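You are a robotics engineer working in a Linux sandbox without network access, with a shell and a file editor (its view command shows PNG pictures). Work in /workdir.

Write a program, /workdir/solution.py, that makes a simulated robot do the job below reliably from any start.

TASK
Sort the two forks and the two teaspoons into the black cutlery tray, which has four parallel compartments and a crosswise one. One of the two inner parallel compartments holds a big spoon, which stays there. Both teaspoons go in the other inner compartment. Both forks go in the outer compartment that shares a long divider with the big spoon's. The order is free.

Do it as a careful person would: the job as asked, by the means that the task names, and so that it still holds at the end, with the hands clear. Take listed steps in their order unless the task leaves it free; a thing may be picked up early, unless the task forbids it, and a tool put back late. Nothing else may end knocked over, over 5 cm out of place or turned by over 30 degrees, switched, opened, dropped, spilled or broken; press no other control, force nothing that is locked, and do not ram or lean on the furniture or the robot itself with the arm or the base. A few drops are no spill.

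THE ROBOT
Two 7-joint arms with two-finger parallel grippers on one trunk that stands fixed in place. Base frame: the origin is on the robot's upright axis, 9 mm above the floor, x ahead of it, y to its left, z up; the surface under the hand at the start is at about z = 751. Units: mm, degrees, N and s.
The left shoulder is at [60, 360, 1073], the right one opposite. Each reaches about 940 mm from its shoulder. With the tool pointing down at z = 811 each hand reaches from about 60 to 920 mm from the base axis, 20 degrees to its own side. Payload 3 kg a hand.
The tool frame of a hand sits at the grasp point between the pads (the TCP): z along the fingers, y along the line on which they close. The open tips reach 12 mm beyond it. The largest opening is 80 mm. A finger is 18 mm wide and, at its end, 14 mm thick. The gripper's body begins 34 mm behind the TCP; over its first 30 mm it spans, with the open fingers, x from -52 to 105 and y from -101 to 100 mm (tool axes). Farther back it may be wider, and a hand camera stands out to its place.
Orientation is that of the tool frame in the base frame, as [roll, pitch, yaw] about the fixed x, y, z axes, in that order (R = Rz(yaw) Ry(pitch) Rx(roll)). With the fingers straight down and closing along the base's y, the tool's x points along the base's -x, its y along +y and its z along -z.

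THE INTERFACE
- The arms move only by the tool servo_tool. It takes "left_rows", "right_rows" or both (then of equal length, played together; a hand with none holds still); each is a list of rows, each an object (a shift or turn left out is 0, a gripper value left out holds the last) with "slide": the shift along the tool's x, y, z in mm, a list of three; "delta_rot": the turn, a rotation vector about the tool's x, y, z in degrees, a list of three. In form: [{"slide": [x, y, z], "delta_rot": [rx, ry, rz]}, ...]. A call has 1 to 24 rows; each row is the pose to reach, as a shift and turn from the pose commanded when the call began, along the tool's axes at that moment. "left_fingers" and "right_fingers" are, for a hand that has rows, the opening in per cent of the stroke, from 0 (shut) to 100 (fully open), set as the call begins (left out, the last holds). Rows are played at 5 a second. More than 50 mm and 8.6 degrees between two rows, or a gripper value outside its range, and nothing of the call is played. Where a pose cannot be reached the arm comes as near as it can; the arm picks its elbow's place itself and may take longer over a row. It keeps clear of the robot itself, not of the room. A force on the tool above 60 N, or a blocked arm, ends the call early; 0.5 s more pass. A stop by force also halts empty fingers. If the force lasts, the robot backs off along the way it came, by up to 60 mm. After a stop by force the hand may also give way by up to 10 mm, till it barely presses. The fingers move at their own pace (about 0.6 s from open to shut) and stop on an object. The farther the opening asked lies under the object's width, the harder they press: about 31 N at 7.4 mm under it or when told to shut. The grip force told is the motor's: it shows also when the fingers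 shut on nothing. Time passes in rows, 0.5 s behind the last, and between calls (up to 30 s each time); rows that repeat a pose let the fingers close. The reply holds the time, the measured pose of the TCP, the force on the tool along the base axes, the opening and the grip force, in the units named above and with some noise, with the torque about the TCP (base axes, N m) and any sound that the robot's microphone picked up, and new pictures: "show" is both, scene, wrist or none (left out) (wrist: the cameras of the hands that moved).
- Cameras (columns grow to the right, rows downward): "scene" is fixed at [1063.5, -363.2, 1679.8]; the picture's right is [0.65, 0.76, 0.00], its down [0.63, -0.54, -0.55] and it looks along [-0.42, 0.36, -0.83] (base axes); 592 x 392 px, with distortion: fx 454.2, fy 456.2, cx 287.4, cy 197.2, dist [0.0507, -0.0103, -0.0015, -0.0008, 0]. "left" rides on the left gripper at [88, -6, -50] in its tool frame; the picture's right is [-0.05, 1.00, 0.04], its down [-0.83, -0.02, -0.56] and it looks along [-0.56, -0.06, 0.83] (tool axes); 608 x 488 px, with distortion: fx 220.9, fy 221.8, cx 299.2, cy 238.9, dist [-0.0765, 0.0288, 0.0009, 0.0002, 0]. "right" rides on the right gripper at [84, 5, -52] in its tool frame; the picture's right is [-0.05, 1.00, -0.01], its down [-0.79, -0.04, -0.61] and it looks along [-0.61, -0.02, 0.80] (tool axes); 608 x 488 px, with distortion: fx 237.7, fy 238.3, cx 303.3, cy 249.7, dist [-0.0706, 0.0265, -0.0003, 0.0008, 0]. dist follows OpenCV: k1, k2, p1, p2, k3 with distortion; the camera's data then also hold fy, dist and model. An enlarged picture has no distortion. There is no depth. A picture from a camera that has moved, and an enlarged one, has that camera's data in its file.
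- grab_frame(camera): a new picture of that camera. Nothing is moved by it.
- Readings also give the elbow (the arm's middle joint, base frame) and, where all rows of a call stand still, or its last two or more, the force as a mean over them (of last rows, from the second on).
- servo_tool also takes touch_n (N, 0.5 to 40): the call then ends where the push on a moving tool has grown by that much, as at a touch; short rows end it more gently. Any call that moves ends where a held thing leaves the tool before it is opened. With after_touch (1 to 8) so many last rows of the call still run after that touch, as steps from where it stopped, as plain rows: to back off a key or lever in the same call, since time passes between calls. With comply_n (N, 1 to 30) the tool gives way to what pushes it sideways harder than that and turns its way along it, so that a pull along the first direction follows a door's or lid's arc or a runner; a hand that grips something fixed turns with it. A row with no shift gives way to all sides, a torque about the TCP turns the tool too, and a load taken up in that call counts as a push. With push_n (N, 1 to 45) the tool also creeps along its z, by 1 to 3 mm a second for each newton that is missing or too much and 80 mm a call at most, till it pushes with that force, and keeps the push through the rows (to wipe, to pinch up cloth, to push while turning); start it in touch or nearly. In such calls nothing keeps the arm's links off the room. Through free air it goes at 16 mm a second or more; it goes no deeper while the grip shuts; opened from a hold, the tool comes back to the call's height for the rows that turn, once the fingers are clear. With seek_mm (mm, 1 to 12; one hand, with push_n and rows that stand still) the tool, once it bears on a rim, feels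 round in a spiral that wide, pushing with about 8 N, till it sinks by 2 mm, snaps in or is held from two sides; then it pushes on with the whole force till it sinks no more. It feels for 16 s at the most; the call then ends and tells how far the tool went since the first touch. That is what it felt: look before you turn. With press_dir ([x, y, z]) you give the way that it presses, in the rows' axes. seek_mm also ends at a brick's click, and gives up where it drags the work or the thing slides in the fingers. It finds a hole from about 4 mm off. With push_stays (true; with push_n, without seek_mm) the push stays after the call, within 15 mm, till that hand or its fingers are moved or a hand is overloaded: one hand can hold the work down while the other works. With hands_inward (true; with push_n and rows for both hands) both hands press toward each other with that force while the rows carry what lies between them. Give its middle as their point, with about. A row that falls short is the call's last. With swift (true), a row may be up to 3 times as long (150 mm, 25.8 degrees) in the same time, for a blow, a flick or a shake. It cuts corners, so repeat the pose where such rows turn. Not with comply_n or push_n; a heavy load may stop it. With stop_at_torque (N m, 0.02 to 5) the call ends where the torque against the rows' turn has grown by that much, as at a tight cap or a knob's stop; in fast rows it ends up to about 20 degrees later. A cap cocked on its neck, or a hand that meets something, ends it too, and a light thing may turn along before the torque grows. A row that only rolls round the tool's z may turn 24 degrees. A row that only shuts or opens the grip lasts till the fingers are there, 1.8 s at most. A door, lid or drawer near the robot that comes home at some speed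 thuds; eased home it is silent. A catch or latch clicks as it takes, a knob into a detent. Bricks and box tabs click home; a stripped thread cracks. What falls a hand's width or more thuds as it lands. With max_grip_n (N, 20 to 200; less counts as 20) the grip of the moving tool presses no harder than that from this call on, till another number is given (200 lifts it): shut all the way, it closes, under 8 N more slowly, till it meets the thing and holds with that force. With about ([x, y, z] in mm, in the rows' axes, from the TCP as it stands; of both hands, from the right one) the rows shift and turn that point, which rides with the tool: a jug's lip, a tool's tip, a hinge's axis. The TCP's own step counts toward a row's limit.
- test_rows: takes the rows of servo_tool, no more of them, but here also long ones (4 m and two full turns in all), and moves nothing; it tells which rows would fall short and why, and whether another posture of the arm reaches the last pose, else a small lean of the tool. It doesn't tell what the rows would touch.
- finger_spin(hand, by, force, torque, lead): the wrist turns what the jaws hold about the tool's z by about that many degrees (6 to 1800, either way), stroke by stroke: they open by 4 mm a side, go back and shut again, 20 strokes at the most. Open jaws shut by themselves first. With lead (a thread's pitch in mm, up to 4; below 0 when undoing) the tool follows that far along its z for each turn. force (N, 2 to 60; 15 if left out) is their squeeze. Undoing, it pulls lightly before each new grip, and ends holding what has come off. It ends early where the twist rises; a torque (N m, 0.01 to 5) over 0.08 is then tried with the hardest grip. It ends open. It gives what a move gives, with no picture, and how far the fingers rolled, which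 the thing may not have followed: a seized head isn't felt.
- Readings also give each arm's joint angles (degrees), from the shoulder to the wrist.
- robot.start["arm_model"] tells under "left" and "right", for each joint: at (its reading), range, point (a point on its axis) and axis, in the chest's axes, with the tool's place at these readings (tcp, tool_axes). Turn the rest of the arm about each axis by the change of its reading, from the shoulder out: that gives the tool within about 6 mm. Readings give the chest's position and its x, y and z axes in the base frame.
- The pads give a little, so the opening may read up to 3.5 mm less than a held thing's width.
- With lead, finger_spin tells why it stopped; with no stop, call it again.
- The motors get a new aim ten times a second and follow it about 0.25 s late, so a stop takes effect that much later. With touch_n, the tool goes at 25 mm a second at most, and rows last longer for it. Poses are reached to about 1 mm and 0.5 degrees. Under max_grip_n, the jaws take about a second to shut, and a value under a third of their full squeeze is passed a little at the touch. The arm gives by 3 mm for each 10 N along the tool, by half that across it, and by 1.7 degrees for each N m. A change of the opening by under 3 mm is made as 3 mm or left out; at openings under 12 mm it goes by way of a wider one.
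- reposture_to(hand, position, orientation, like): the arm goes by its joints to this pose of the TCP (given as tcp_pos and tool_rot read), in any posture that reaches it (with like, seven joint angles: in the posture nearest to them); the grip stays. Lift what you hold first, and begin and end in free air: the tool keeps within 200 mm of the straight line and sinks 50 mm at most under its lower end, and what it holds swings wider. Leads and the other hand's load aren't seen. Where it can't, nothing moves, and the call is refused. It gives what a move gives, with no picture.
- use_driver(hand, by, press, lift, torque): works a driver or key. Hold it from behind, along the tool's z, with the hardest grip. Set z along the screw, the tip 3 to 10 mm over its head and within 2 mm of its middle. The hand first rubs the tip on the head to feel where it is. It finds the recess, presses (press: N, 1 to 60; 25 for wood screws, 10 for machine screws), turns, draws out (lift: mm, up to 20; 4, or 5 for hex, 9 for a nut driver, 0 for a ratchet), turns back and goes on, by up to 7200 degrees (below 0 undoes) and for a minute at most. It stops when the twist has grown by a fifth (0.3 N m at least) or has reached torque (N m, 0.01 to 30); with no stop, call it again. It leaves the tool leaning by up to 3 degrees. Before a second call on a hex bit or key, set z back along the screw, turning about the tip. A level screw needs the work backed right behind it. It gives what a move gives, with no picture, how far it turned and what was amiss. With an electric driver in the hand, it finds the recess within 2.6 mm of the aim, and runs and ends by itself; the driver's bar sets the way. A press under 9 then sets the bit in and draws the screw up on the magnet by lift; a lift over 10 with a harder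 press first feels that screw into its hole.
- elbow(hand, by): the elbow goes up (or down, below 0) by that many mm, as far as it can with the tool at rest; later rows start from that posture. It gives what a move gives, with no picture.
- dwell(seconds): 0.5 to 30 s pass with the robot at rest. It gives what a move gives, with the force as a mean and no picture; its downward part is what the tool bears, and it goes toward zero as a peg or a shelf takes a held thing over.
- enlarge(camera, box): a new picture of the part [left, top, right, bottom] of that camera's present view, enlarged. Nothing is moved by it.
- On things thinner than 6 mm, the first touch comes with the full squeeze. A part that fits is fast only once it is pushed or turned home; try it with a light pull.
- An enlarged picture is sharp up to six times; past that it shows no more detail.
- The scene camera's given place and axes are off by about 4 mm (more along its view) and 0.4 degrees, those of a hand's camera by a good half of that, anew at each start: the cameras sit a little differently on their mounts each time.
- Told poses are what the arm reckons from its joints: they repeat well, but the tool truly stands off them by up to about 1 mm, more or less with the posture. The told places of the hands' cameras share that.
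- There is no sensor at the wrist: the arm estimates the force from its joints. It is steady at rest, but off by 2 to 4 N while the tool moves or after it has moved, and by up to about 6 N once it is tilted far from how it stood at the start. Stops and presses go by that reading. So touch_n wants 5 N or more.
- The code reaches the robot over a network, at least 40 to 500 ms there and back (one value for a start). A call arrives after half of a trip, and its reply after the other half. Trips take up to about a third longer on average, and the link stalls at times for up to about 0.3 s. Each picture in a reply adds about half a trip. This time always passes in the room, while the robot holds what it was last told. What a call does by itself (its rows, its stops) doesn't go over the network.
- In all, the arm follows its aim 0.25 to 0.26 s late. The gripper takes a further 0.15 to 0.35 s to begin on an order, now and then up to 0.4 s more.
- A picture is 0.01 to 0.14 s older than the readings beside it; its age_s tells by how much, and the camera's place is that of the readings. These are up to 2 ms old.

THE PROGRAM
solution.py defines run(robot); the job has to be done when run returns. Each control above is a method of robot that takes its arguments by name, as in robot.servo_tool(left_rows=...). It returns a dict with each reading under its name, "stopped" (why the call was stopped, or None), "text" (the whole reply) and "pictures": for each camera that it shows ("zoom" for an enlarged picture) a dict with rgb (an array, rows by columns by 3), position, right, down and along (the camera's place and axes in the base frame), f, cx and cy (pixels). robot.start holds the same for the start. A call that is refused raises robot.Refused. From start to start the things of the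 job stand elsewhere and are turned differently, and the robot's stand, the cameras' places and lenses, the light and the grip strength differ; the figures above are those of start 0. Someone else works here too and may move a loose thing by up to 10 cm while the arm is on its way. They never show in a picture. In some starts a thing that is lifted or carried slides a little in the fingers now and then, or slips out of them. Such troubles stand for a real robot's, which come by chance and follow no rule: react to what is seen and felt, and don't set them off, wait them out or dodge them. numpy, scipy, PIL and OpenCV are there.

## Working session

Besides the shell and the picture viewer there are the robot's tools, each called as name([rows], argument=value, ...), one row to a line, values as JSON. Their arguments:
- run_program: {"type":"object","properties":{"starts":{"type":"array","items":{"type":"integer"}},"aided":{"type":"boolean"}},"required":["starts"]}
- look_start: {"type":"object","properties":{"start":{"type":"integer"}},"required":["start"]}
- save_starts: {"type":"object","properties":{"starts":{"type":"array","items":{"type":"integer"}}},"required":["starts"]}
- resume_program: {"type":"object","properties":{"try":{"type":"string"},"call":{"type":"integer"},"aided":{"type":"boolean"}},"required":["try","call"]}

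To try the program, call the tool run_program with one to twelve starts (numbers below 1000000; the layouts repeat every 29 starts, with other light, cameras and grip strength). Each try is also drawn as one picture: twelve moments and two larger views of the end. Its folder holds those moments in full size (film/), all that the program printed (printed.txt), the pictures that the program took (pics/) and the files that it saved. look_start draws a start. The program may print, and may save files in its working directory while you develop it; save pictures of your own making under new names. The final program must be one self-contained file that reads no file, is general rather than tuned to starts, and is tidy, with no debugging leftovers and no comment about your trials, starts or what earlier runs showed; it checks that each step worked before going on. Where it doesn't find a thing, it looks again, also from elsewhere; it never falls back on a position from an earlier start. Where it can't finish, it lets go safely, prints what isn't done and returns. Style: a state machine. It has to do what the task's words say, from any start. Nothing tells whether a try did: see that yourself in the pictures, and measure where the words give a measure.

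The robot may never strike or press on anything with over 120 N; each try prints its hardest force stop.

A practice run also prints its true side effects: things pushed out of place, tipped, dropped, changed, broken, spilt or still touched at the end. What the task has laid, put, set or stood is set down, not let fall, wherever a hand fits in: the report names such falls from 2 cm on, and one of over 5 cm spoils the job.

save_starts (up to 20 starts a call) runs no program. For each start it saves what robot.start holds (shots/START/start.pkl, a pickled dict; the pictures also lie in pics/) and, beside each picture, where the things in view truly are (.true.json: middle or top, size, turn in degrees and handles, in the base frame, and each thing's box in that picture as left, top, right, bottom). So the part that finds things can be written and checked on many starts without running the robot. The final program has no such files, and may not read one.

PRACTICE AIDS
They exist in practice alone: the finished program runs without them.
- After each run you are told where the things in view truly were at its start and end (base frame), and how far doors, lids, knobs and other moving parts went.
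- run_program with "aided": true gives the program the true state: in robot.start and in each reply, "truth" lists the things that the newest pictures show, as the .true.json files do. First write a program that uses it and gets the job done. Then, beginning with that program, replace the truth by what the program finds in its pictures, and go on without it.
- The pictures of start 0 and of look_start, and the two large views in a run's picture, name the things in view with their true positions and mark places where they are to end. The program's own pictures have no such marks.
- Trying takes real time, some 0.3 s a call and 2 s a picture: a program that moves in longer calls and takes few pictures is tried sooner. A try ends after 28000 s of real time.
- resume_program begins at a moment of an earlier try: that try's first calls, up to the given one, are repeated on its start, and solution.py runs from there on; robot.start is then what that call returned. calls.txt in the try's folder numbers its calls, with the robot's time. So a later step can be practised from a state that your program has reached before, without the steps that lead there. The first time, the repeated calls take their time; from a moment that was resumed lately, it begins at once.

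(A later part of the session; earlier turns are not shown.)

```bash
cd /workdir && cat src/g_job.py
```

```text
# -------------------------------------------------------------------- the job

class State(Enum):
    SURVEY = auto()       # look over the whole table
    CHECK_TRAY = auto()   # see what lies where in the tray
    CHOOSE = auto()       # pick the next piece to go for
    INSPECT = auto()      # measure it and its surroundings from close by
    PLAN = auto()         # choose the arm, the grasp and the lane
    PUT_OFF = auto()      # it can't be taken now: go on with another
    SLIDE = auto()        # draw a hemmed-in piece into the open
    APPROACH = auto()     # go over the piece and see that it is still there
    GRASP = auto()
    TURN_OVER = auto()    # hand a piece that has fallen on its face to the other hand
    CARRY = auto()
    AIM = auto()          # see that the lane is under the piece
    REFIND_TRAY = auto()  # it isn't: look for the tray, with the piece in the hand
    SET_DOWN = auto()
    LOST = auto()         # the piece has left the fingers
    PUT_BACK = auto()     # the piece can't be set down as it is held
    FINISH = auto()
    END = auto()


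# Where a hand looks from (x, and y toward its own side) in the rounds of the search.
SURVEYS = [[(620, 80), (520, 220), (690, 330), (520, 490)],
           [(740, 60), (440, 140), (780, 300), (440, 400), (680, 560), (520, 490)],
           [(520, 30), (800, 180), (600, 280), (770, 480), (560, 640), (520, 490)]]
PIECES_OF_A_KIND = 2
MOST_SURVEYS = 5
MOST_INSPECTIONS = 45
MOST_MISSES = 6       # in a row, before a piece is put off
MOST_CARRIES = 4      # with one grasp
RELAY_COST = 22.0     # of going by way of the spare lane, to take a new grasp there
OTHER_ARM_COST = 4.0
ON_EDGE = 55.0        # the roll from which a piece doesn't count as face up
FACE_DOWN = 100.0     # the roll from which it has to be turned over


class Job:
    """The state machine. Each state is a method that gives the next state."""

    def __init__(self, robot):
        readings = dict(robot.start)
        self.arms = [Arm(robot, name, readings) for name in ("right", "left")]
        self.surveys = self.inspections = self.misses = self.carries = 0
        self.tray = self.big_spoon = None
        self.lanes = {}                          # where each kind belongs
        self.sorted = {FORK: [], TEASPOON: []}   # the pieces that lie there
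        self.in_tray = []                        # the pieces last seen in or on the tray
        self.strays = []                         # those of them that are still to be put right
        self.leads = []                          # what may be pieces on the table
        self.dismissed = []                      # where a close look found nothing
        self.on_table = []                       # where pieces were found on the table
        self.unseated = None                     # a piece that fell into its lane, to be set down there
        self.loose = set()                       # kinds of which a piece was let go outside its lane
        self.fallen = set()                      # kinds of which a piece ever left the fingers
        self.failures = []                       # poses at which a grasp or a set-down failed
        self.odd_width = np.inf                  # of the last grip, if it didn't suit the handle
        self.piece = self.tops = self.lane = self.hold = None
        self.grasp_plan = self.slide_plan = self.set_down_plan = None

    def step(self, state):
        return getattr(self, state.name.lower())()

    def use(self, arm):
        """Work with this arm from now on, with the other one out of its way."""
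        self.arm = arm
        self.other(arm).park()

    def other(self, arm):
        return self.arms[arm is self.arms[0]]

    def nearest_arm(self, point):
        return min(self.arms, key=lambda arm: apart(arm.shoulder, point))

    def workspace(self, points):
        """Which of the points lie ahead of the robot and within an arm's length."""
        return (points[..., 0] > 380) & np.any([apart(points, arm.shoulder) < 930 for arm in self.arms], 0)

    def missing(self, kind):
        return max(PIECES_OF_A_KIND - len(self.sorted[kind]), 0)

    def tipped(self, piece, angle):
        """Whether a fall has left the piece rolled by more than this angle."""
        return piece.kind in self.fallen and abs(wrapped(piece.roll)) > angle

    def astray(self, piece):
        """Whether this is a fork or teaspoon that doesn't lie properly in its lane.

        What lies in the big spoon's place is the big spoon, unless a piece is unaccounted for.
        """
        if piece.kind is BIG_SPOON:
            return False
        if piece.kind not in self.loose and apart(piece.middle, self.big_spoon.middle) < 30:
            return False
        if self.unseated and apart(piece.middle, self.unseated.middle) < 25:
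            return True
        return self.tray.lane_of(piece) != self.lanes[piece.kind] or self.tipped(piece, ON_EDGE)

    def lane_planner(self, arm, lane):
        mates = [piece for piece in self.in_tray if self.tray.lane_of(piece) == lane]
        return LanePlanner(arm, self.tray, lane, mates[0].yaw if mates else None)

    # Finding things.

    def survey(self):
        if self.surveys == MOST_SURVEYS:
            return State.FINISH
        views = []
        for arm in self.arms:
            self.use(arm)
            shots = []
            for x, y in SURVEYS[self.surveys % len(SURVEYS)]:
                arm.travel(arm.in_reach(Pose(x, arm.side * y, 320, 0, 0, 15), 15), STROKE)
                shots.append(arm.shot())
            arm.calibrate(shots)
            views += [arm.view(shot) for shot in shots]
        threshold = LEAD_SCORE - 0.025 * self.surveys
        self.surveys += 1
        self.tray = find_tray(views, self.tray if self.lanes else None) or self.tray
        if self.tray is None:
            return State.SURVEY
        self.leads, self.dismissed = find_on_table(views, self.tray, self.workspace, threshold), []
        quarters = self.tray.to_table(self.tray.border(75, 0)[:, 0])
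        self.leads += [replace(lying(kind), yaw=self.tray.yaw).shifted(quarter)
                       for kind in self.loose for quarter in quarters]
        return State.CHECK_TRAY

    def look_at_tray(self, opening):
        """Find the tray anew from above. Gives close views of it, or None if it doesn't show."""
        tray = self.tray
        for turn in (0, 90):
            wide, close = self.arm.look_twice(tray.middle, 370, tray.yaw + turn, tray.wall_tops(), opening)
            found = find_tray(wide + close, tray)
            if found and apart(found.middle, tray.middle) < 15:
                self.tray = found
                return close
            self.tray = tray = found or tray
        return None

    def check_tray(self):
        self.use(self.arm)
        views = self.look_at_tray(STROKE)
        if views is None:
            return State.SURVEY
        pieces = find_anyhow(views, self.tray, lambda points: self.tray.covers(points, 20), self.in_tray)
        self.big_spoon = next((piece for piece in pieces if piece.kind is BIG_SPOON
                               and self.tray.lane_of(piece) in (1, 2)), self.big_spoon)
        if self.big_spoon is None:
            return State.SURVEY
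        if not self.lanes:
            lane = self.tray.lane_of(self.big_spoon)
            self.lanes = {TEASPOON: 3 - lane, FORK: 0 if lane == 1 else 3}
        self.in_tray = [piece for piece in pieces if piece.kind is not BIG_SPOON] + [self.big_spoon]
        for kind in self.sorted:
            self.recount(kind, [piece for piece in pieces if piece.kind is kind])
        self.strays = [piece for piece in pieces if self.astray(piece)]
        self.leads = [lead for lead in self.leads
                      if lead.kind in self.loose or not self.tray.covers(lead.middle)]
        return State.CHOOSE

    def recount(self, kind, seen):
        """Bring the count of a kind's sorted pieces into line with those seen in the tray.

        One piece may hide another that it lies on, so seeing fewer proves nothing.
        """
        home = [piece for piece in seen if self.tray.lane_of(piece) == self.lanes[kind]]
        if len(home) > len(self.sorted[kind]) and (kind in self.loose or not self.sorted[kind]):
            if kind in self.loose:
                self.unseated = max(home, key=lambda piece: sum(
                    np.linalg.norm(piece.spine() - mate.spine()) for mate in self.sorted[kind]))
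            self.sorted[kind] = home
            self.loose.discard(kind)
        elif self.sorted[kind] and not seen:
            self.sorted[kind].pop()
            self.loose.add(kind)

    def choose(self):
        if self.strays:
            self.piece = self.strays.pop(0)
        elif not any(map(self.missing, self.sorted)):
            return State.FINISH
        elif not self.leads:
            return State.SURVEY
        else:
            self.piece = max(self.leads, key=lambda lead: lead.score + bool(self.missing(lead.kind))
                             + 0.15 * (self.nearest_arm(lead.middle) is self.arm))
            self.leads.remove(self.piece)
        return State.INSPECT

    def inspect(self):
        if self.inspections == MOST_INSPECTIONS:
            return State.FINISH
        self.inspections += 1
        lead = self.piece
        self.use(self.nearest_arm(lead.middle))
        wide, close = self.arm.look_twice(lead.middle, 280, lead.yaw + 10 * self.surveys - 10, lead.middle + 155 * SPOKES)
        nearby = find_on_table(wide, self.tray, lambda points: (apart(points, lead.middle) < 260)
                               & self.workspace(points), LEAD_SCORE)
        piece = self.measure(lead, close)
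        if piece is None:
            self.dismissed.append(lead.middle)
            known = self.dismissed + [other.middle for other in self.leads]
            self.leads += [other for other in nearby
                           if apart(other.middle, lead.middle) < 160 and apart(known, other.middle).min() > 25]
            return State.CHOOSE
        self.piece = piece
        if not self.tray.covers(piece.middle, 40):
            self.on_table.append(piece.middle)
        elif (tray := self.tray.adjusted(close)).support(close) > TRAY_SUPPORT:
            self.tray = tray
        self.leads = [other for other in self.leads if apart(other.middle, piece.middle) > 30]
        others = [other for other in nearby if apart(other.middle, piece.middle) > 25]
        others += [other for other in self.in_tray
                   if other.kind is not piece.kind or apart(other.middle, piece.middle) > 25]
        self.tops = np.vstack([self.tray.wall_tops(), *round_tops(find_rims(wide, piece.middle)),
                               *(other.outline() for other in others)])
        return State.PLAN if self.misses < MOST_MISSES else State.PUT_OFF

    def measure(self, lead, views):
        """The piece to be sorted that close views show at about the lead's place, or None."""
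        def within(radius):
            return lambda points: apart(points, lead.middle) < radius

        def flat():
            for piece in find_on_table(views, self.tray, within(60), SURE_SCORE):
                fit = piece.flattened(views)
                if fit.score > max(piece.score - 0.06, SURE_SCORE):
                    yield fit

        def anyhow():
            for piece in find_anyhow(views, self.tray, within(100), self.in_tray):
                if within(100)(piece.middle) and self.astray(piece):
                    yield piece

        searches = (anyhow(), flat()) if self.loose else (flat(), anyhow())
        return next(itertools.chain(*searches), None)

    # Taking a piece.

    def plan(self):
        piece, home = self.piece, self.lanes[self.piece.kind]
        spare = 3 - self.lanes[FORK]
        lanes = [(home, 0.0)]
        if self.tray.lane_of(piece) != spare:
            onward = [self.lane_planner(arm, home).best(piece, Hold(0, 16, 0, 1)) for arm in self.arms]
            lanes += [(spare, RELAY_COST + min((plan.cost for plan in onward if plan), default=np.inf))]
        best, bound = None, np.inf
        arms = sorted(self.arms, key=lambda arm: arm is not self.arm)
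        for (lane, extra), arm in itertools.product(lanes, arms):
            extra += OTHER_ARM_COST * (arm is not self.arm)
            planner = self.lane_planner(self.other(arm) if self.tipped(piece, FACE_DOWN) else arm, lane)
            grasp = plan_grasp(arm, planner, piece, self.tops, self.failures, bound - extra)
            if grasp:
                best, bound = (arm, lane, grasp), grasp.cost + extra
        if bound > LAST_RESORT or self.misses == MOST_MISSES // 2:
            shift = way_into_the_open(self.arm, piece, self.tray, self.tops, self.on_table)
            press = np.linalg.norm(shift) > OFF_CENTRE and plan_slide(self.arm, piece, self.tops, shift)
            if press:
                self.slide_plan = press, shift
                return State.SLIDE
        if best is None:
            return State.PUT_OFF
        arm, self.lane, self.grasp_plan = best
        self.use(arm)
        return State.APPROACH

    def put_off(self):
        self.misses, self.unseated = 0, None
        return State.CHOOSE

    def slide(self):
        arm, (pose, shift) = self.arm, self.slide_plan
        self.misses += 1
        if arm.travel(replace(pose, z=CLEAR_HEIGHT), 0) and arm.move(pose.raised(12), 5, touch_n=8):
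            arm.move(pose.raised(-10), 1.2, touch_n=6)
            if arm.move(arm.pose.shifted(shift), 4, push_n=7, press_dir=(-UP @ pose.turn).tolist()):
                self.piece = self.piece.shifted(shift)
        return State.CHECK_TRAY if self.tray.covers(self.piece.middle) else State.INSPECT

    def approach(self):
        arm, plan = self.arm, self.grasp_plan
        if not arm.travel(replace(plan.pose, z=CLEAR_HEIGHT + max(self.piece.z, 0)), plan.opening):
            self.failures.append(plan.pose)
            return State.INSPECT
        view = arm.view(arm.shot(), self.piece.z)
        seen = self.piece.fitted([view], (2, 2, 0.5, 1, 0, 0, 0), partly=True)
        return State.GRASP if seen.score > LEAD_SCORE else self.missed()

    def grasp(self):
        arm, plan, piece = self.arm, self.grasp_plan, self.piece
        if not self.lower_fingers(plan):
            return self.missed()
        arm.grip(0)
        self.hold = Hold.between(arm.pose, piece)
        if not self.grip_suits():
            arm.grip(max(plan.opening, arm.width + 4))
            return self.missed()
        if self.tray.covers(piece.middle) and self.sorted[piece.kind] and piece.kind not in self.loose:
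            self.sorted[piece.kind].pop()
        self.loose.discard(piece.kind)
        self.misses, self.carries, self.unseated = 0, 0, None
        return State.TURN_OVER if self.tipped(piece, FACE_DOWN) else State.CARRY

    def missed(self):
        self.misses += 1
        self.failures.append(self.grasp_plan.pose)
        return State.INSPECT

    def lower_fingers(self, plan):
        """Bring the open fingers down around the handle. Tells whether they got there."""
        arm = self.arm
        if not arm.move(plan.pose.raised(5), 5, touch_n=8):
            return False
        if arm.move(plan.pose.raised(-9 if plan.by_feel else 0), 1, touch_n=6):
            return not plan.by_feel
        surprise = arm.pose.z + GROUND_GAP - plan.pose.z
        if not -5.5 < surprise < 4.5:
            return False
        if plan.by_feel and plan.cost < LAST_RESORT and not self.tray.covers(plan.pose.place):
            arm.table_felt = np.clip(arm.table_felt + surprise, arm.table_seen - 3, arm.table_seen + 3)
        return arm.move(arm.pose.raised(GROUND_GAP), 1)

    def grip_suits(self):
        """Whether the fingers stopped at the handle's width, or twice running at the same other one."""
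        piece, width = self.piece, self.arm.width
        expected = 2 * piece.length * piece.kind.half_width(self.hold.along / piece.length)
        least = expected * abs(np.cos(np.radians(piece.roll))) - 2.5
        suits = self.arm.holding and width < 15 and (least < width < expected + 3 or abs(width - self.odd_width) < 2)
        self.odd_width = np.inf if suits else width
        return suits

    # Putting it away.

    @property
    def carry_height(self):
        droop = abs(np.sin(np.radians(self.piece.slope))) * (self.piece.length / 2 + abs(self.hold.along))
        return CARRY_HEIGHT + self.hold.above + droop

    def turn_over(self):
        giver, taker = self.arm, self.other(self.arm)
        hold = self.hold.taken_over(self.piece)
        plan = self.lane_planner(taker, self.lane).best(self.piece, hold)
        if plan is None:
            return State.PUT_BACK
        offer, take = plan_handover(giver, self.piece, self.hold)

        def point_down(arm):
            return arm.move(replace(offer, heading=45 * arm.side, pitch=0), 30)

        if giver.rise(offer.z) and point_down(giver) and giver.move(offer) and giver.holding:
            if taker.travel(take.backed(70), 30) and taker.move(take, 4, touch_n=8):
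                taker.grip(0)
                if taker.holding:
                    self.arm, self.hold = taker, hold
                    self.piece = replace(self.piece, slope=0, roll=0)
                    self.grasp_plan = replace(self.grasp_plan, pose=plan.pose)
            free = self.other(self.arm)
            free.grip(30)
            free.move(free.pose.backed(70), 15)
            free.park()
        if not self.arm.holding:
            return State.LOST
        point_down(self.arm)
        return State.CARRY if self.arm is taker else State.PUT_BACK

    def carry(self):
        arm = self.arm
        self.carries += 1
        plan = self.set_down_plan = self.lane_planner(arm, self.lane).best(self.piece, self.hold, self.failures)
        if plan is None or self.carries > MOST_CARRIES:
            return State.PUT_BACK
        arrived = (arm.rise(self.carry_height) and self.arm.holding
                   and arm.move(replace(plan.pose, z=self.carry_height), 30))
        if not self.arm.holding:
            return State.LOST
        if not arrived:
            self.failures.append(plan.pose)
            return State.CARRY
        return State.AIM if self.carries == 1 else State.SET_DOWN

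    def aim(self):
        views = [self.arm.view(self.arm.shot(), self.tray.height)]
        seen, place = self.tray.adjusted(views), self.set_down_plan.pose.place
        along, across, _ = abs(seen.to_tray(place) - self.tray.to_tray(place))
        return State.SET_DOWN if seen.support(views) > 0.5 and along < 8 and across < 3 else State.REFIND_TRAY

    def refind_tray(self):
        self.arm.rise(self.carry_height)
        found = self.look_at_tray(None)
        if not self.arm.holding:
            return State.LOST
        return State.CARRY if found else State.PUT_BACK

    def set_down(self):
        arm, plan, kind = self.arm, self.set_down_plan, self.piece.kind
        bottom = replace(plan.pose, z=max(plan.pose.z - 3, plan.lowest))
        slow_from = max(plan.pose.z + 16, bottom.z + 3)
        if arm.move(replace(bottom, z=slow_from), 4, touch_n=7):
            arm.move(bottom, 1.2, touch_n=6)
        if not self.arm.holding:
            return State.LOST
        if arm.pose.z > slow_from + 3:
            self.failures.append(plan.pose)
            return State.REFIND_TRAY
        arm.grip(max(arm.width + 6, 12.5))
        arm.rise(CLEAR_HEIGHT)
        if self.lane == self.lanes[kind]:
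            self.sorted[kind].append(plan.piece)
        else:
            self.loose.add(kind)
        return State.CHECK_TRAY

    def lost(self):
        pose = self.arm.pose
        yaw = pose.heading - 90 * (1 + self.hold.sense)
        x, y, _ = pose.place - self.hold.along * direction(yaw)
        self.leads.append(replace(self.piece, x=x, y=y, z=0, yaw=yaw, score=2.0))
        self.loose.add(self.piece.kind)
        self.fallen.add(self.piece.kind)
        return State.CHECK_TRAY if self.tray.covers((x, y, 0), 20) else State.CHOOSE

    def put_back(self):
        arm, plan = self.arm, self.grasp_plan
        if apart(arm.pose.place, plan.pose.place) > 3:
            arm.rise(self.carry_height)
            arm.move(replace(plan.pose, z=self.carry_height), 30)
        arm.move(replace(arm.pose, z=plan.pose.z), 3, touch_n=7)
        if not self.arm.holding:
            return State.LOST
        arm.grip(plan.opening)
        self.loose.add(self.piece.kind)
        self.leads.append(self.piece)
        self.failures.append(plan.pose)
        return State.CHECK_TRAY

    def finish(self):
        for arm in self.arms:
            arm.park()
        for kind in self.sorted:
            left = max(self.missing(kind), sum(piece.kind is kind and self.astray(piece) for piece in self.in_tray))
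            if left:
                print(f"Not done: {left} {kind.name}(s) not sorted into the tray.")
        return State.END


def run(robot):
    job = Job(robot)
    state = State.SURVEY
    while state is not State.END:
        state = job.step(state)
```

```bash
cd /workdir && cat src/f_plan.py; cat src/a_head.py
```

```text
# ------------------------------------------------------------------- planning

LAST_RESORT = 100.0  # the cost of a grasp with the very ends of the fingers
OFF_CENTRE = 3.0     # how far a handle may lie beside the middle of the narrowest opening


@dataclass(frozen=True)
class Hold:
    """How a piece sits in the hand: the tool's place and pitch in the piece's own frame.

    sense is 1 with the head on the camera's side, else -1.
    """

    along: float
    above: float
    pitch: float
    sense: int

    @classmethod
    def between(cls, pose, piece):
        sense = 1 if abs(wrapped(pose.heading - piece.yaw)) > 90 else -1
        offset = pose.place - piece.middle
        own = complex(offset @ direction(piece.yaw), offset[2]) * np.exp(-1j * np.radians(piece.slope))
        return cls(own.real, own.imag, pose.pitch - sense * piece.slope, sense)

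    def taken_over(self, piece):
        """The hold of a second hand that takes a face-down piece from its other side."""
        along = max(self.along + HANDS_APART, BALANCE_SHARE * piece.length)
        if along > 0.06 * piece.length:
            along = self.along - HANDS_APART
        above = piece.length * piece.kind.height(along / piece.length) + TIP - BEST_BITE
        return Hold(along, above, 0.0, self.sense)


@dataclass(frozen=True)
class Grasp:
    """Where to shut the fingers. With by_feel, the hand first goes down till it touches."""

    cost: float
    pose: Pose
    opening: float
    by_feel: bool


@dataclass(frozen=True)
class SetDown:
    """Where the held piece meets the lane's floor, and how low the hand may go there."""

    cost: float
    pose: Pose
    lowest: float
    piece: Piece


def strain(arm, pose):
    """The cost of stretching for a pose and for the one above it from which it is approached."""
    over = max(arm.overreach(pose), arm.overreach(pose.raised(CARRY_HEIGHT)))
    return np.inf if over > 0 else 0.12 * max(over + 25, 0)


def tip_depth(pose, opening):
    """How far the fingers' lowest corner is under the tool's point."""
    return -min((corners(box) @ pose.turn[2]).min() for box in finger_boxes(opening)[:2])


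class LanePlanner:
    """Finds where in a lane an arm can best set a piece down."""

    END_GAP = 14.0

    def __init__(self, arm, tray, lane, mate_yaw):
        """mate_yaw is the way that a piece already in the lane points, or None."""
        self.arm, self.tray, self.lane, self.mate_yaw = arm, tray, lane, mate_yaw
        self.tops = tray.wall_tops()
        self.hand_poses = cache(self.hand_poses)

    def hand_poses(self, station, heading, pitch):
        """The poses in reach at a place along the lane, each with its cost, as low as they go."""
        options = []
        for roll in (0, 3, -3, 6, -6, 8, -8, 10, -10, 13, -13, 17, -17):
            place = self.tray.to_table(self.tray.lane_middle(self.lane) + (station, 0, 16))
            pose = Pose(*place, heading, roll, pitch)
            across = self.tray.axes[1]
            pose = self.arm.twisted_to(pose.shifted(across * 26 * (pose.turn[:, 2] @ across)))
            if pose is None or self.arm.overreach(pose) > 5:
                continue
            lowest = self.arm.lowest(pose, HANDLE_WIDTH, self.tops, 0.8)
            pose = replace(pose, z=max(lowest, Tray.FLOOR + tip_depth(pose, HANDLE_WIDTH) - 4))
            options.append((0.25 * abs(roll) + strain(self.arm, pose), pose))
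            if options[-1][0] == 0:
                break
        return options

    def best(self, piece, hold, avoid=()):
        """The best set-down for a piece held this way, away from those that failed; or None."""
        slack = np.ptp(self.tray.lane_ends) / 2 - piece.length / 2
        plans = []
        for way, station in itertools.product((1, -1), range(-120, 121, 6)):
            shift = station - way * hold.along
            if abs(shift) > max(slack - self.END_GAP, 4):
                continue
            yaw = self.tray.yaw + 90 * (1 - way)
            cost = 0.02 * abs(shift) + 0.15 * max(28 - slack + abs(shift), 0)
            if self.mate_yaw is not None and abs(wrapped(yaw - self.mate_yaw)) > 90:
                cost += 2
            for effort, low in self.hand_poses(station, yaw + 90 * (1 + hold.sense), round(hold.pitch)):
                pose = replace(low, z=Tray.FLOOR + hold.above)
                fall = max(low.z - pose.z, 0)
                total = cost + effort + 0.4 * fall + 1.5 * max(fall - 10, 0)
                total += 6 * sum(alike(pose, other) for other in avoid)
                x, y, _ = pose.place - hold.along * direction(yaw)
                plans.append(SetDown(total, pose, low.z, replace(piece, x=x, y=y, z=Tray.FLOOR, yaw=yaw, slope=0)))
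        return min((plan for plan in plans if np.isfinite(plan.cost)), key=lambda plan: plan.cost, default=None)


def alike(a, b):
    return apart(a.place, b.place) < 12 and abs(wrapped(a.heading - b.heading)) < 30


def grasp_at(arm, piece, tray, tops, share, sense, pitch, roll, jaws):
    """The deepest grasp at this place on the handle with this lean of the hand, or None.

    jaws holds the opening, and by how much its middle lies beside the handle.
    """
    opening, aside = jaws
    handle = piece.spine(share)[0] + aside * direction(piece.yaw + 90)
    pose = Pose(*handle, piece.yaw + 90 * (1 + sense), roll, pitch + sense * piece.slope)
    pose = arm.twisted_to(pose.shifted(-pose.turn[:, 2] * (TIP - BEST_BITE)))
    if pose is None or not -8 < pose.pitch < 42 or arm.overreach(pose) > 5:
        return None
    on_ground = tray.ground(handle) + tip_depth(pose, opening) + GROUND_GAP
    height = max(pose.z, on_ground, arm.lowest(pose, opening, tops, 2.0 if opening > 15 else -1.0))
    bite = BEST_BITE + (height - pose.z) * pose.turn[2, 2] - HANDLE_WIDTH / 2 * abs(pose.turn[2, 1])
    grounded = height < on_ground + 0.5
    if bite < (2 if roll else -1):
        return None
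    pose = replace(pose, z=height)
    cost = 0.4 * (BEST_BITE - bite) + 1.5 * max(5 - bite, 0) + strain(arm, pose)
    if bite < 2 and not grounded:
        cost += LAST_RESORT
    return Grasp(cost, pose, opening, by_feel=grounded or bite < 2)


def plan_grasp(arm, lanes, piece, tops, avoid, bound):
    """The cheapest grasp under the bound that also lets the piece be set down in the lane, or None.

    If the lane's planner is for the other arm, the piece is handed over on the way.
    """
    def wish(share, sense, pitch, roll, jaws):
        return (14 * abs(share - BALANCE_SHARE) + 0.5 * (1 - sense) + 0.15 * abs(pitch)
                + 0.3 * abs(roll) + 0.2 * (24 - jaws[0]) + 1.5 * abs(jaws[1]))

    choices = []
    for share in BALANCE_SHARE - np.arange(0, 0.45, 0.06):
        settings = [(24, 0), (14, 0), (12.5, 2), (12.5, -2)]
        to_middle = lanes.tray.centring(piece.spine(share)[0]) @ direction(piece.yaw + 90)
        if abs(to_middle) < OFF_CENTRE and lanes.tray.covers(piece.middle):
            settings.append((12.5, to_middle))
        choices += itertools.product([share], (1, -1), (-20, -6, 0, 6, 12, 18, 24, 32),
                                     (0, 4, -4, 8, -8, 12, -12, 17, -17), settings)
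    set_down = cache(lambda *hold: lanes.best(piece, Hold(*hold)))
    best = None
    for choice in sorted(choices, key=lambda choice: wish(*choice)):
        if wish(*choice) >= bound:
            break
        grasp = grasp_at(arm, piece, lanes.tray, tops, *choice)
        if grasp is None:
            continue
        cost = wish(*choice) + grasp.cost + 4 * sum(alike(grasp.pose, other) for other in avoid)
        hold = Hold.between(grasp.pose, piece)
        if lanes.arm is not arm:
            hold = hold.taken_over(piece)
        plan = set_down(round(hold.along), round(hold.above), round(hold.pitch), hold.sense) if cost < bound else None
        if plan:
            cost += plan.cost + 0.006 * abs(plan.pose.heading - grasp.pose.heading)
            if cost < bound:
                best, bound = replace(grasp, cost=cost), cost
    return best


def plan_handover(giver, piece, hold):
    """The poses in which both hands hold a face-down piece, upright between them."""
    taken = hold.taken_over(piece)
    wrist_droop = giver.wrist_behind * np.sin(np.radians(max(hold.pitch, 0)))
    height = CARRY_HEIGHT + max(piece.length / 2 + abs(hold.along), 110 + wrist_droop)
    offer = Pose(giver.shoulder[0] + 520, 0, height, 90 * giver.side, 0, 90 + hold.pitch)
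    gap = hold.above + taken.above - 2 * ROLL_AXIS * piece.length
    rise = hold.sense * (taken.along - hold.along)
    return offer, Pose(offer.x, -giver.side * gap, height + rise, -offer.heading, 0, 90)


def way_into_the_open(arm, piece, tray, tops, on_table):
    """The shift that gives a piece's handle the most room.

    On the table, the piece stays between the tray and the places known to be on the table.
    """
    handle = max(piece.spine((BALANCE_SHARE, -0.25)), key=lambda point: point[2])
    if tray.covers(piece.middle, -Tray.RIM):
        return tray.centring(handle)
    walls = KDTree(tops[tops[:, 2] > piece.z + 3, :2])
    outline = piece.outline()
    outline = outline[outline[:, 2] < outline[:, 2].min() + 22]
    feet = tray.to_table(tray.border(Tray.WALL, 0)[:, 0])
    table = cv2.convexHull(np.vstack([handle + 3 * SPOKES, feet, *on_table])[:, :2].astype(np.float32))

    def room(points):
        return np.min(walls.query(points[..., :2])[0])

    def free(shift):
        return (room(outline + shift) > min(room(outline), 5) - 1.5
                and not tray.covers(piece.middle + shift)
                and cv2.pointPolygonTest(table, tuple((handle + shift)[:2]), False) > 0)

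    def merit(shift):
        stretch = max(arm.overreach(Pose(*(handle + shift), 0)) + 25, 0)
        return min(room(handle + shift), 115) - stretch - 0.15 * np.linalg.norm(shift)

    shifts = [shift for way in SPOKES for shift in itertools.takewhile(free, np.outer(range(3, 91, 3), way))]
    return max([np.zeros(3), *shifts], key=merit)


def plan_slide(arm, piece, tops, shift):
    """Where the shut fingertips can press on a piece to give it this shift, or None.

    Other cutlery that lies in the way is pushed aside.
    """
    def clear(pose, obstacles):
        return np.isfinite(strain(arm, pose)) and arm.lowest(pose, 0, obstacles, 1.5) < pose.z - 3

    walls = tops[tops[:, 2] > 24]
    leans = sorted(itertools.product((0, 12, -12, 24, -24), (0, 12, -12, 24, 36)), key=np.linalg.norm)
    tips = np.vstack([corners(box) for box in finger_boxes(0)[:2]])
    for lean, share, turn in itertools.product(leans, (0, -0.15, 0.33, -0.35), range(0, 360, 15)):
        pose = Pose(*piece.spine(share)[0], piece.yaw + turn, *lean)
        ends = tips @ pose.turn.T
        pose = arm.twisted_to(pose.shifted(-ends[ends[:, 2] < ends[:, 2].min() + 0.1].mean(0)), 5)
        if pose and clear(pose, tops) and all(clear(pose.shifted(by), walls) for by in (shift / 2, shift)):
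            return pose
    return None


"""Sort two forks and two teaspoons into a cutlery tray.

The hand cameras survey the table. Shape models of the tray and the cutlery are
fitted to their pictures, each grasp is planned together with its set-down, and
a state machine carries the plans out and checks every step.

Lengths are in mm and angles in degrees. Points are in the table frame: x and y
of the robot's base, and z as the height above the table top.
"""

import copy
import itertools
from dataclasses import dataclass, replace
from enum import Enum, auto
from functools import cache, cached_property

import cv2
import numpy as np
from scipy import ndimage
from scipy.spatial import KDTree
from scipy.spatial.transform import Rotation

UP = np.array([0.0, 0.0, 1.0])
ROUGH_TABLE_HEIGHT = 755.0  # in the base frame; only the middle of the search for it
CARRY_HEIGHT = 86.0         # of a carried piece: over the tray and the bowls
CLEAR_HEIGHT = 100.0        # of the empty hand when it moves sideways
HANDLE_WIDTH = 6.0          # where a handle is taken
BALANCE_SHARE = 0.01        # that place, in lengths from the middle toward the head
BEST_BITE = 10.0            # how far the fingertips should reach past the handle
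HANDS_APART = 28.0          # along a handle that both hands hold
GROUND_GAP = 0.8            # between the fingertips and the ground as they shut


def direction(yaw):
    """The level unit vector at this angle from the x axis."""
    angle = np.radians(yaw)
    return np.stack([np.cos(angle), np.sin(angle), np.zeros_like(angle)], -1)


def wrapped(angle, period=360.0):
    return (angle + period / 2) % period - period / 2


def level(point, height=0.0):
    """The point at this height above or under the given one."""
    return np.array([point[0], point[1], height], float)


def apart(points, other):
    """The level distance between points."""
    return np.linalg.norm(np.subtract(points, other)[..., :2], axis=-1)


def line(start, end, spacing):
    count = max(2, int(np.ceil(np.linalg.norm(np.subtract(end, start)) / spacing)) + 1)
    return np.linspace(start, end, count)


# ---------------------------------------------------------------- the gripper

STROKE = 80.0
TIP = 12.8
PALM = [((-16, -101, -44), (16, 101, -34)),
        ((-24, -104, -64), (24, 104, -44)),
        ((-32, -112, -130), (32, 112, -64)),
        ((-53, -20, -95), (-24, 20, -43)),
        ((-55, -90, -200), (55, 90, -100))]
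# Slices of a finger: half its width, its thickness, and from and to along the tool.
FINGER = [(9, 15.2, -6, TIP), (9, 18, -11, -6), (9, 21, -16, -11),
          (9, 24, -21, -16), (11, 26, -34, -21)]
# Where a black pad meets the pale finger at its end, on the camera's side, when open.
PAD_CORNER = np.array([8.75, 48.65, 8.9])


def finger_boxes(opening):
    """Both fingers as boxes (low corner, high corner) in the tool frame."""
    gap = opening / 2
    boxes = []
    for half, thick, back, front in FINGER:
        boxes.append(((-half, gap, back), (half, gap + thick, front)))
        boxes.append(((-half, -gap - thick, back), (half, -gap, front)))
    return boxes


def corners(box):
    return np.array(list(itertools.product(*zip(*box))), float)
```

```bash
cd /workdir && cat src/e_arm.py; cat dev/wrap.py
```

```text
# ------------------------------------------------------------------- the arms

@dataclass(frozen=True)
class Pose:
    """A pose of the tool. At no roll and no pitch the fingers point straight down.

    heading points from the camera toward the fingers and counts whole turns of the
    wrist. Roll leans the hand along its closing line; pitch raises the camera's side.
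    """

    x: float
    y: float
    z: float
    heading: float
    roll: float = 0.0
    pitch: float = 0.0

    @property
    def values(self):
        return np.array([self.x, self.y, self.z, self.heading, self.roll, self.pitch], float)

    @property
    def place(self):
        return self.values[:3]

    @property
    def turn(self):
        angles = (self.heading, -self.roll, self.pitch)
        return Rotation.from_euler("ZXY", angles, degrees=True).as_matrix() * (-1, 1, -1)

    def raised(self, by):
        return replace(self, z=self.z + by)

    def shifted(self, by):
        return Pose(*(self.place + by), self.heading, self.roll, self.pitch)

    def backed(self, by):
        return self.shifted(-by * self.turn[:, 2])


class Arm:
    """One arm with its gripper and camera. readings is shared with the other arm."""

    SPARE_REACH = 7.0
    MOST_ROWS = 24
    MOST_TURN = 7.0

    def __init__(self, robot, name, readings):
        self.robot, self.name, self.readings = robot, name, readings
        self.side = 1 if name == "left" else -1
        self.table_seen = self.table_felt = ROUGH_TABLE_HEIGHT
        self.camera_error = np.zeros(3)

        model = robot.start["arm_model"][name]
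        shoulder, _, _, elbow, _, wrist, _ = np.array(model["point"])
        self.shoulder = readings["chest position"] + shoulder @ np.array(readings["chest axes"])
        self.reach = np.linalg.norm(elbow - shoulder) + np.linalg.norm(wrist - elbow) - self.SPARE_REACH
        x, y, z = np.array(model["tool_axes"]) @ (wrist - model["tcp"])
        self.wrist_aside, self.wrist_behind = np.hypot(x, y), -z
        self.twist_sense = -np.sign(np.dot(model["axis"][6], model["tool_axes"][2]))
        self.twist_range = np.sort(self.twist_sense * np.array(model["range"][6]))
        self.easy_posture = list(model["at"])

        place, turn = self.base_pose
        self.camera = dict(robot.start["pictures"][name])
        self.camera["position"] = (self.camera["position"] - place) @ turn
        self.camera.update({axis: self.camera[axis] @ turn for axis in ("right", "down", "along")})
        lens = self.camera["position"]
        self.body = PALM + [(lens - (14, 19, 34), lens + (28, 19, 10)), ((24, -19, -95), lens + (0, 19, -12))]
        self.body_corners = np.vstack([corners(box) for box in self.body])

    def reading(self, what):
        return self.readings[f"{self.name}_{what}"]

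    @property
    def width(self):
        return self.reading("width")

    @property
    def holding(self):
        """Whether the fingers, told to shut, have something between them."""
        return self.width > 1.2

    @property
    def base_pose(self):
        turn = Rotation.from_euler("xyz", self.reading("tool_rot"), degrees=True)
        return np.array(self.reading("tcp_pos"), float), turn.as_matrix()

    @property
    def pose(self):
        place, turn = self.base_pose
        heading, lean, pitch = Rotation.from_matrix(turn * (-1, 1, -1)).as_euler("ZXY", degrees=True)
        rough = self.bearing(place) + self.twist_sense * self.reading("joint angles")[6]
        return Pose(*(place - self.table_felt * UP), rough + wrapped(heading - rough), -lean, pitch)

    # What the arm can reach.

    def bearing(self, point):
        return np.degrees(np.arctan2(point[1] - self.shoulder[1], point[0] - self.shoulder[0]))

    def overreach(self, pose):
        """By how much the wrist would be too far from the shoulder; below 0 it is in reach."""
        x, y, z = (self.shoulder - self.table_felt * UP - pose.place) @ pose.turn
        return np.hypot(np.hypot(x, y) - self.wrist_aside, z + self.wrist_behind) - self.reach

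    def in_reach(self, pose, spare=0.0):
        """The pose, drawn toward the shoulder as far as needed."""
        for _ in range(3):
            pose = pose.shifted(-direction(self.bearing(pose.place)) * max(self.overreach(pose) + spare, 0))
        return pose

    def twisted_to(self, pose, spare=0.0):
        """The pose with its heading in the wrist's range, or None if it has none there."""
        bearing = self.bearing(pose.place - self.wrist_behind * pose.turn[:, 2])
        twist = wrapped(pose.heading - bearing - self.twist_range.mean())
        if abs(twist) > np.ptp(self.twist_range) / 2 - 12 - spare - 0.4 * np.hypot(pose.roll, pose.pitch):
            return None
        return replace(pose, heading=bearing + self.twist_range.mean() + twist)

    def lowest(self, pose, opening, tops, margin):
        """How low the tool may come down at this pose and shut, clear of the table and the tops.

        margin is the room to be left beside the fingers' sloping backs.
        """
        turn = pose.turn
        local = (tops[apart(tops, pose.place) < 170] - pose.place) @ turn
        up = np.where(abs(turn[2]) < 1e-6, 1e-6, turn[2])
        lift = 8 - pose.z - (self.body_corners @ up).min()
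        tips, *backs = [((low[0], -high[1], low[2]), high) for low, high in finger_boxes(opening)[::2]]
        for boxes, aside, under in ((self.body, 5, 2), ([tips], 2, 0.5), (backs, margin, 0.5)):
            low, high = np.array(boxes, float).transpose(1, 0, 2)[:, :, None]
            first, second = (low - (aside, aside, 0) - local) / up, (high + (aside, aside, 0) - local) / up
            enter, leave = np.minimum(first, second).max(-1), np.maximum(first, second).min(-1)
            lift = max(lift, under - enter[enter < leave].min(initial=np.inf))
        return pose.z + lift

    # Moving.

    def order(self, control, **arguments):
        """Call a control that moves the arm. Tells whether it ran to its end."""
        try:
            reply = control(**arguments)
        except self.robot.Refused as refusal:
            print(f"A move of the {self.name} arm was refused: {refusal}")
            return False
        self.readings.update(reply)
        return not reply["stopped"]

    def play(self, poses, opening=None, **options):
        """One call of the servo through these poses."""
        now = self.pose
        rows = [{"slide": ((pose.place - now.place) @ now.turn).tolist(),
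                 "delta_rot": Rotation.from_matrix(now.turn.T @ pose.turn).as_rotvec(degrees=True).tolist()}
                for pose in poses]
        if opening is not None:
            options[f"{self.name}_fingers"] = float(np.clip(100 * opening / STROKE, 0, 100))
        return self.order(self.robot.servo_tool, **{f"{self.name}_rows": rows}, **options)

    def move(self, goal, step=40.0, **options):
        """Go straight to the goal, by so many mm a row. Tells whether the tool got there."""
        start = self.pose.values
        way = goal.values - start
        count = int(max(np.linalg.norm(way[:3]) / step, abs(way[3:]).sum() / self.MOST_TURN)) + 1
        poses = [self.in_reach(Pose(*(start + way * share))) for share in np.arange(1, count + 1) / count]
        poses += poses[-1:] * (2 if step > 5 else 0)
        for first in range(0, len(poses), self.MOST_ROWS):
            batch = poses[first:first + self.MOST_ROWS]
            if not self.play(batch, **options):
                return False
            miss = self.pose.values - batch[-1].values
            if np.linalg.norm(miss[:3]) > 5 or abs(miss[3:]).max() > 3:
                return False
        return True

    def grip(self, opening):
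        """Set the opening, and wait for the fingers."""
        self.play([self.pose] * 4, opening)

    def rise(self, height):
        """Go straight up to this height, if the tool is below it."""
        return self.pose.z > height - 2 or self.move(replace(self.pose, z=height), 15.0)

    def travel(self, goal, opening=None):
        """Bring the hand to a pose in free air, changing the posture if it has to."""
        self.rise(CLEAR_HEIGHT)
        contorted = abs(np.subtract(self.reading("joint angles"), self.easy_posture)[:3:2]).max() > 75
        if not contorted and self.move(goal, opening=opening):
            return True
        self.untangle()
        return self.move(goal, opening=opening)

    def untangle(self):
        """Go back to an easy posture, well above the table."""
        self.rise(220.0)
        place = [self.shoulder[0] + 480, self.shoulder[1], self.table_felt + 300]
        self.order(self.robot.reposture_to, hand=self.name, position=[float(value) for value in place],
                   orientation=[180.0, 0.0, 180.0], like=self.easy_posture)

    def park(self):
        goal = Pose(self.shoulder[0] + 460, self.shoulder[1] + self.side * 130, 310, 0, 0, 8)
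        if np.linalg.norm(self.pose.place - goal.place) > 70:
            self.travel(goal, STROKE)

    # Looking.

    def shot(self):
        """A picture from the hand's camera, with the tool's position and rotation."""
        return self.robot.grab_frame(camera=self.name)["pictures"][self.name], *self.base_pose

    def close_up(self, points):
        """An enlarged shot of the part of the picture that shows these points."""
        pose = self.pose
        found = np.array(pixels(self.camera, (points - pose.place) @ pose.turn - self.camera["position"]))
        size = np.array(self.camera["rgb"].shape[1::-1])
        low = np.clip(found.min(1), 0, size - 100)
        high = np.clip(found.max(1), low + 100, size)
        reply = self.robot.enlarge(camera=self.name, box=[int(value) for value in (*low, *high)])
        return reply["pictures"]["zoom"], *self.base_pose

    def view(self, shot, height=0.0):
        picture, place, turn = shot
        origin = picture["position"] + turn @ self.camera_error
        gripper = [corners(box) @ turn.T + place - origin for box in finger_boxes(self.width) + PALM[:1]]
        return View(picture, origin - self.table_seen * UP, gripper, height)

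    def calibrate(self, shots):
        """Find the camera's true place on the hand, and the table's height, from survey shots."""
        error = camera_error(shots)
        if error is not None:
            self.camera_error = error
        offset, clarity = table_offset([self.view(shot) for shot in shots[1:]])
        if clarity > 0.02:
            self.table_seen += offset
            self.table_felt += offset

    def stands(self, target, height, heading):
        """Two poses side by side from which the camera, at this height, has the target in view."""
        pose = Pose(*level(target, height) - 0.12 * height * direction(heading), heading, 0, 18)
        pose = self.twisted_to(pose.shifted(-pose.turn @ self.camera["position"]), 8)
        return pose and [pose.shifted(aside * direction(heading + 90)) for aside in (50, -50)]

    def look_twice(self, target, height, yaw, region, opening=STROKE):
        """Two wide and two close views of a region, if possible looking along the line at yaw."""
        now = self.pose
        options = []
        for turn in range(0, 360, 30):
            stands = self.stands(target, height, yaw + turn)
            if stands:
                cost = (max(0, *(self.overreach(stand) + 12 for stand in stands))
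                        + 0.3 * abs(wrapped(turn, 180)) + 0.12 * abs(stands[0].heading - now.heading))
                options.append((cost, stands))
        _, stands = min(options, key=lambda option: option[0])
        far = max(stands, key=self.overreach)
        stands = [stand.shifted(self.in_reach(far, 12).place - far.place) for stand in stands]
        wide, close = [], []
        for stand in sorted(stands, key=lambda stand: np.linalg.norm(stand.place - now.place)):
            self.travel(stand, opening)
            wide.append(self.view(self.shot()))
            close.append(self.view(self.close_up(region)))
        return wide, close




# ======== development recorder
import pickle, time, traceback, zlib
def _p(p): return f"{p.kind.name[:3]}({p.x:.0f},{p.y:.0f},{p.z:.0f} a{wrapped(p.yaw):.0f} s{p.slope:.0f} r{p.roll:.0f} L{p.length:.0f} q{p.score:.2f})"
def _v(p): return '['+' '.join(f'{v:.0f}' for v in p.values)+']'
class _Rec:
    def __init__(s, robot): s.r=robot; s.start=robot.start; s.Refused=robot.Refused; s.calls=[]; s.lines=[]; s.truth=None; s.known=set()
    def say(s,*a): s.lines.append(' '.join(map(str,a)))
    def __getattr__(s,name):
        def call(**kw):
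            rep=getattr(s.r,name)(**kw)
            s.calls.append((name,kw,rep))
            if name=='reposture_to': s.say('   #',len(s.calls),'REPOSTURE')
            if rep.get('stopped'): s.say('   #',len(s.calls),'STOP',rep['stopped'].split(': ',1)[-1][:40].replace('the force on the tool changed by as much','touch'),[rep.get(h+'_tcp_pos') for h in('left','right') if h+'_rows' in kw])
            if rep.get('truth') and name=='grab_frame':
                s.truth=rep['truth']
                for t in s.truth:
                    if t['name'] in('fork','teaspoon','spoon','cutlery tray') and 'centre' in t and not any(n==t['name'] and np.abs(np.subtract(c,[*t['centre'],t['yaw']])).max()<3 for n,c in s.known):
                        s.known.add((t['name'],(*t['centre'],t['yaw']))); s.say('   TRUE',t['name'][:4],np.round(t['centre']).astype(int).tolist(),'a',t['yaw'],'tilt',t['tilt'])
            return rep
        return call
_find=find_pieces
def run(robot):
    global find_pieces
    _s=Piece.settled
    def settled(*a):
        r=_s(*a); rec.lines[-1]+=f' >z{r.z:.0f}s{r.slope:.0f}r{r.roll:.0f}'; return r
    Piece.settled=settled
    rec=_Rec(robot)
    def find_pieces(*a,**k):
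        t=time.process_time(); r=_find(*a,**k); rec.say('   found',' '.join(map(_p,r)),f'{time.process_time()-t:.1f}s'); return r
    job=Job(rec); state=State.SURVEY; seq=[]; marks=[]
    try:
        while state is not State.END:
            t=time.process_time(); n=len(rec.calls); marks.append((n,state.name)); new=job.step(state); x=''
            if state is State.SURVEY: x=f'{[(round(a.table_seen,1),a.camera_error.round(1).tolist()) for a in job.arms]}'
            if state in(State.SURVEY,State.CHECK_TRAY,State.REFIND_TRAY) and job.tray: x+=' tray '+' '.join(f'{v:.1f}' for v in job.tray.__dict__.values())+f' n{[len(v) for v in job.sorted.values()]}'
            if new is State.PLAN: x=_p(job.piece)
            if new is State.SLIDE: x=f'{_v(job.slide_plan[0])} by {job.slide_plan[1].round()}'
            if new is State.APPROACH: g=job.grasp_plan; x=f'c{g.cost:.1f} {_v(g.pose)} o{g.opening} {g.by_feel} lane {job.lane}'
            if state is State.GRASP: x=f'w{job.arm.width} odd {job.odd_width} felt-seen {job.arm.table_felt-job.arm.table_seen:.1f}'
            if state is State.CARRY and job.set_down_plan: d=job.set_down_plan; h=job.hold; x=f'hold {h.along:.0f},{h.above:.0f},{h.pitch:.0f},{h.sense} c{d.cost:.1f} {_v(d.pose)} low{d.lowest:.0f} w{job.arm.width}'
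            if state is State.TURN_OVER: x=f'w{job.arm.width}'
            rec.say(n,state.name,job.arm.name[0],x,f'({time.process_time()-t:.0f}s)'); seq.append(state.name); state=new
            if len(rec.calls)>600: print('CUT'); break
    except Exception: rec.say(traceback.format_exc()); print(traceback.format_exc()[-500:])
    finally: find_pieces=_find
    short={'SURVEY':'S','CHECK_TRAY':'T','CHOOSE':' ','INSPECT':'i','PLAN':'','APPROACH':'a','GRASP':'g','CARRY':'c','AIM':'','SET_DOWN':'d','FINISH':'F'}
    print(''.join(short.get(s,'<'+s+'>') for s in seq))
    open('trace.txt','w').write('\n'.join(rec.lines)+'\n')
    pickle.dump(dict(start=robot.start,calls=rec.calls,marks=marks),open('log.pkl','wb'))
```

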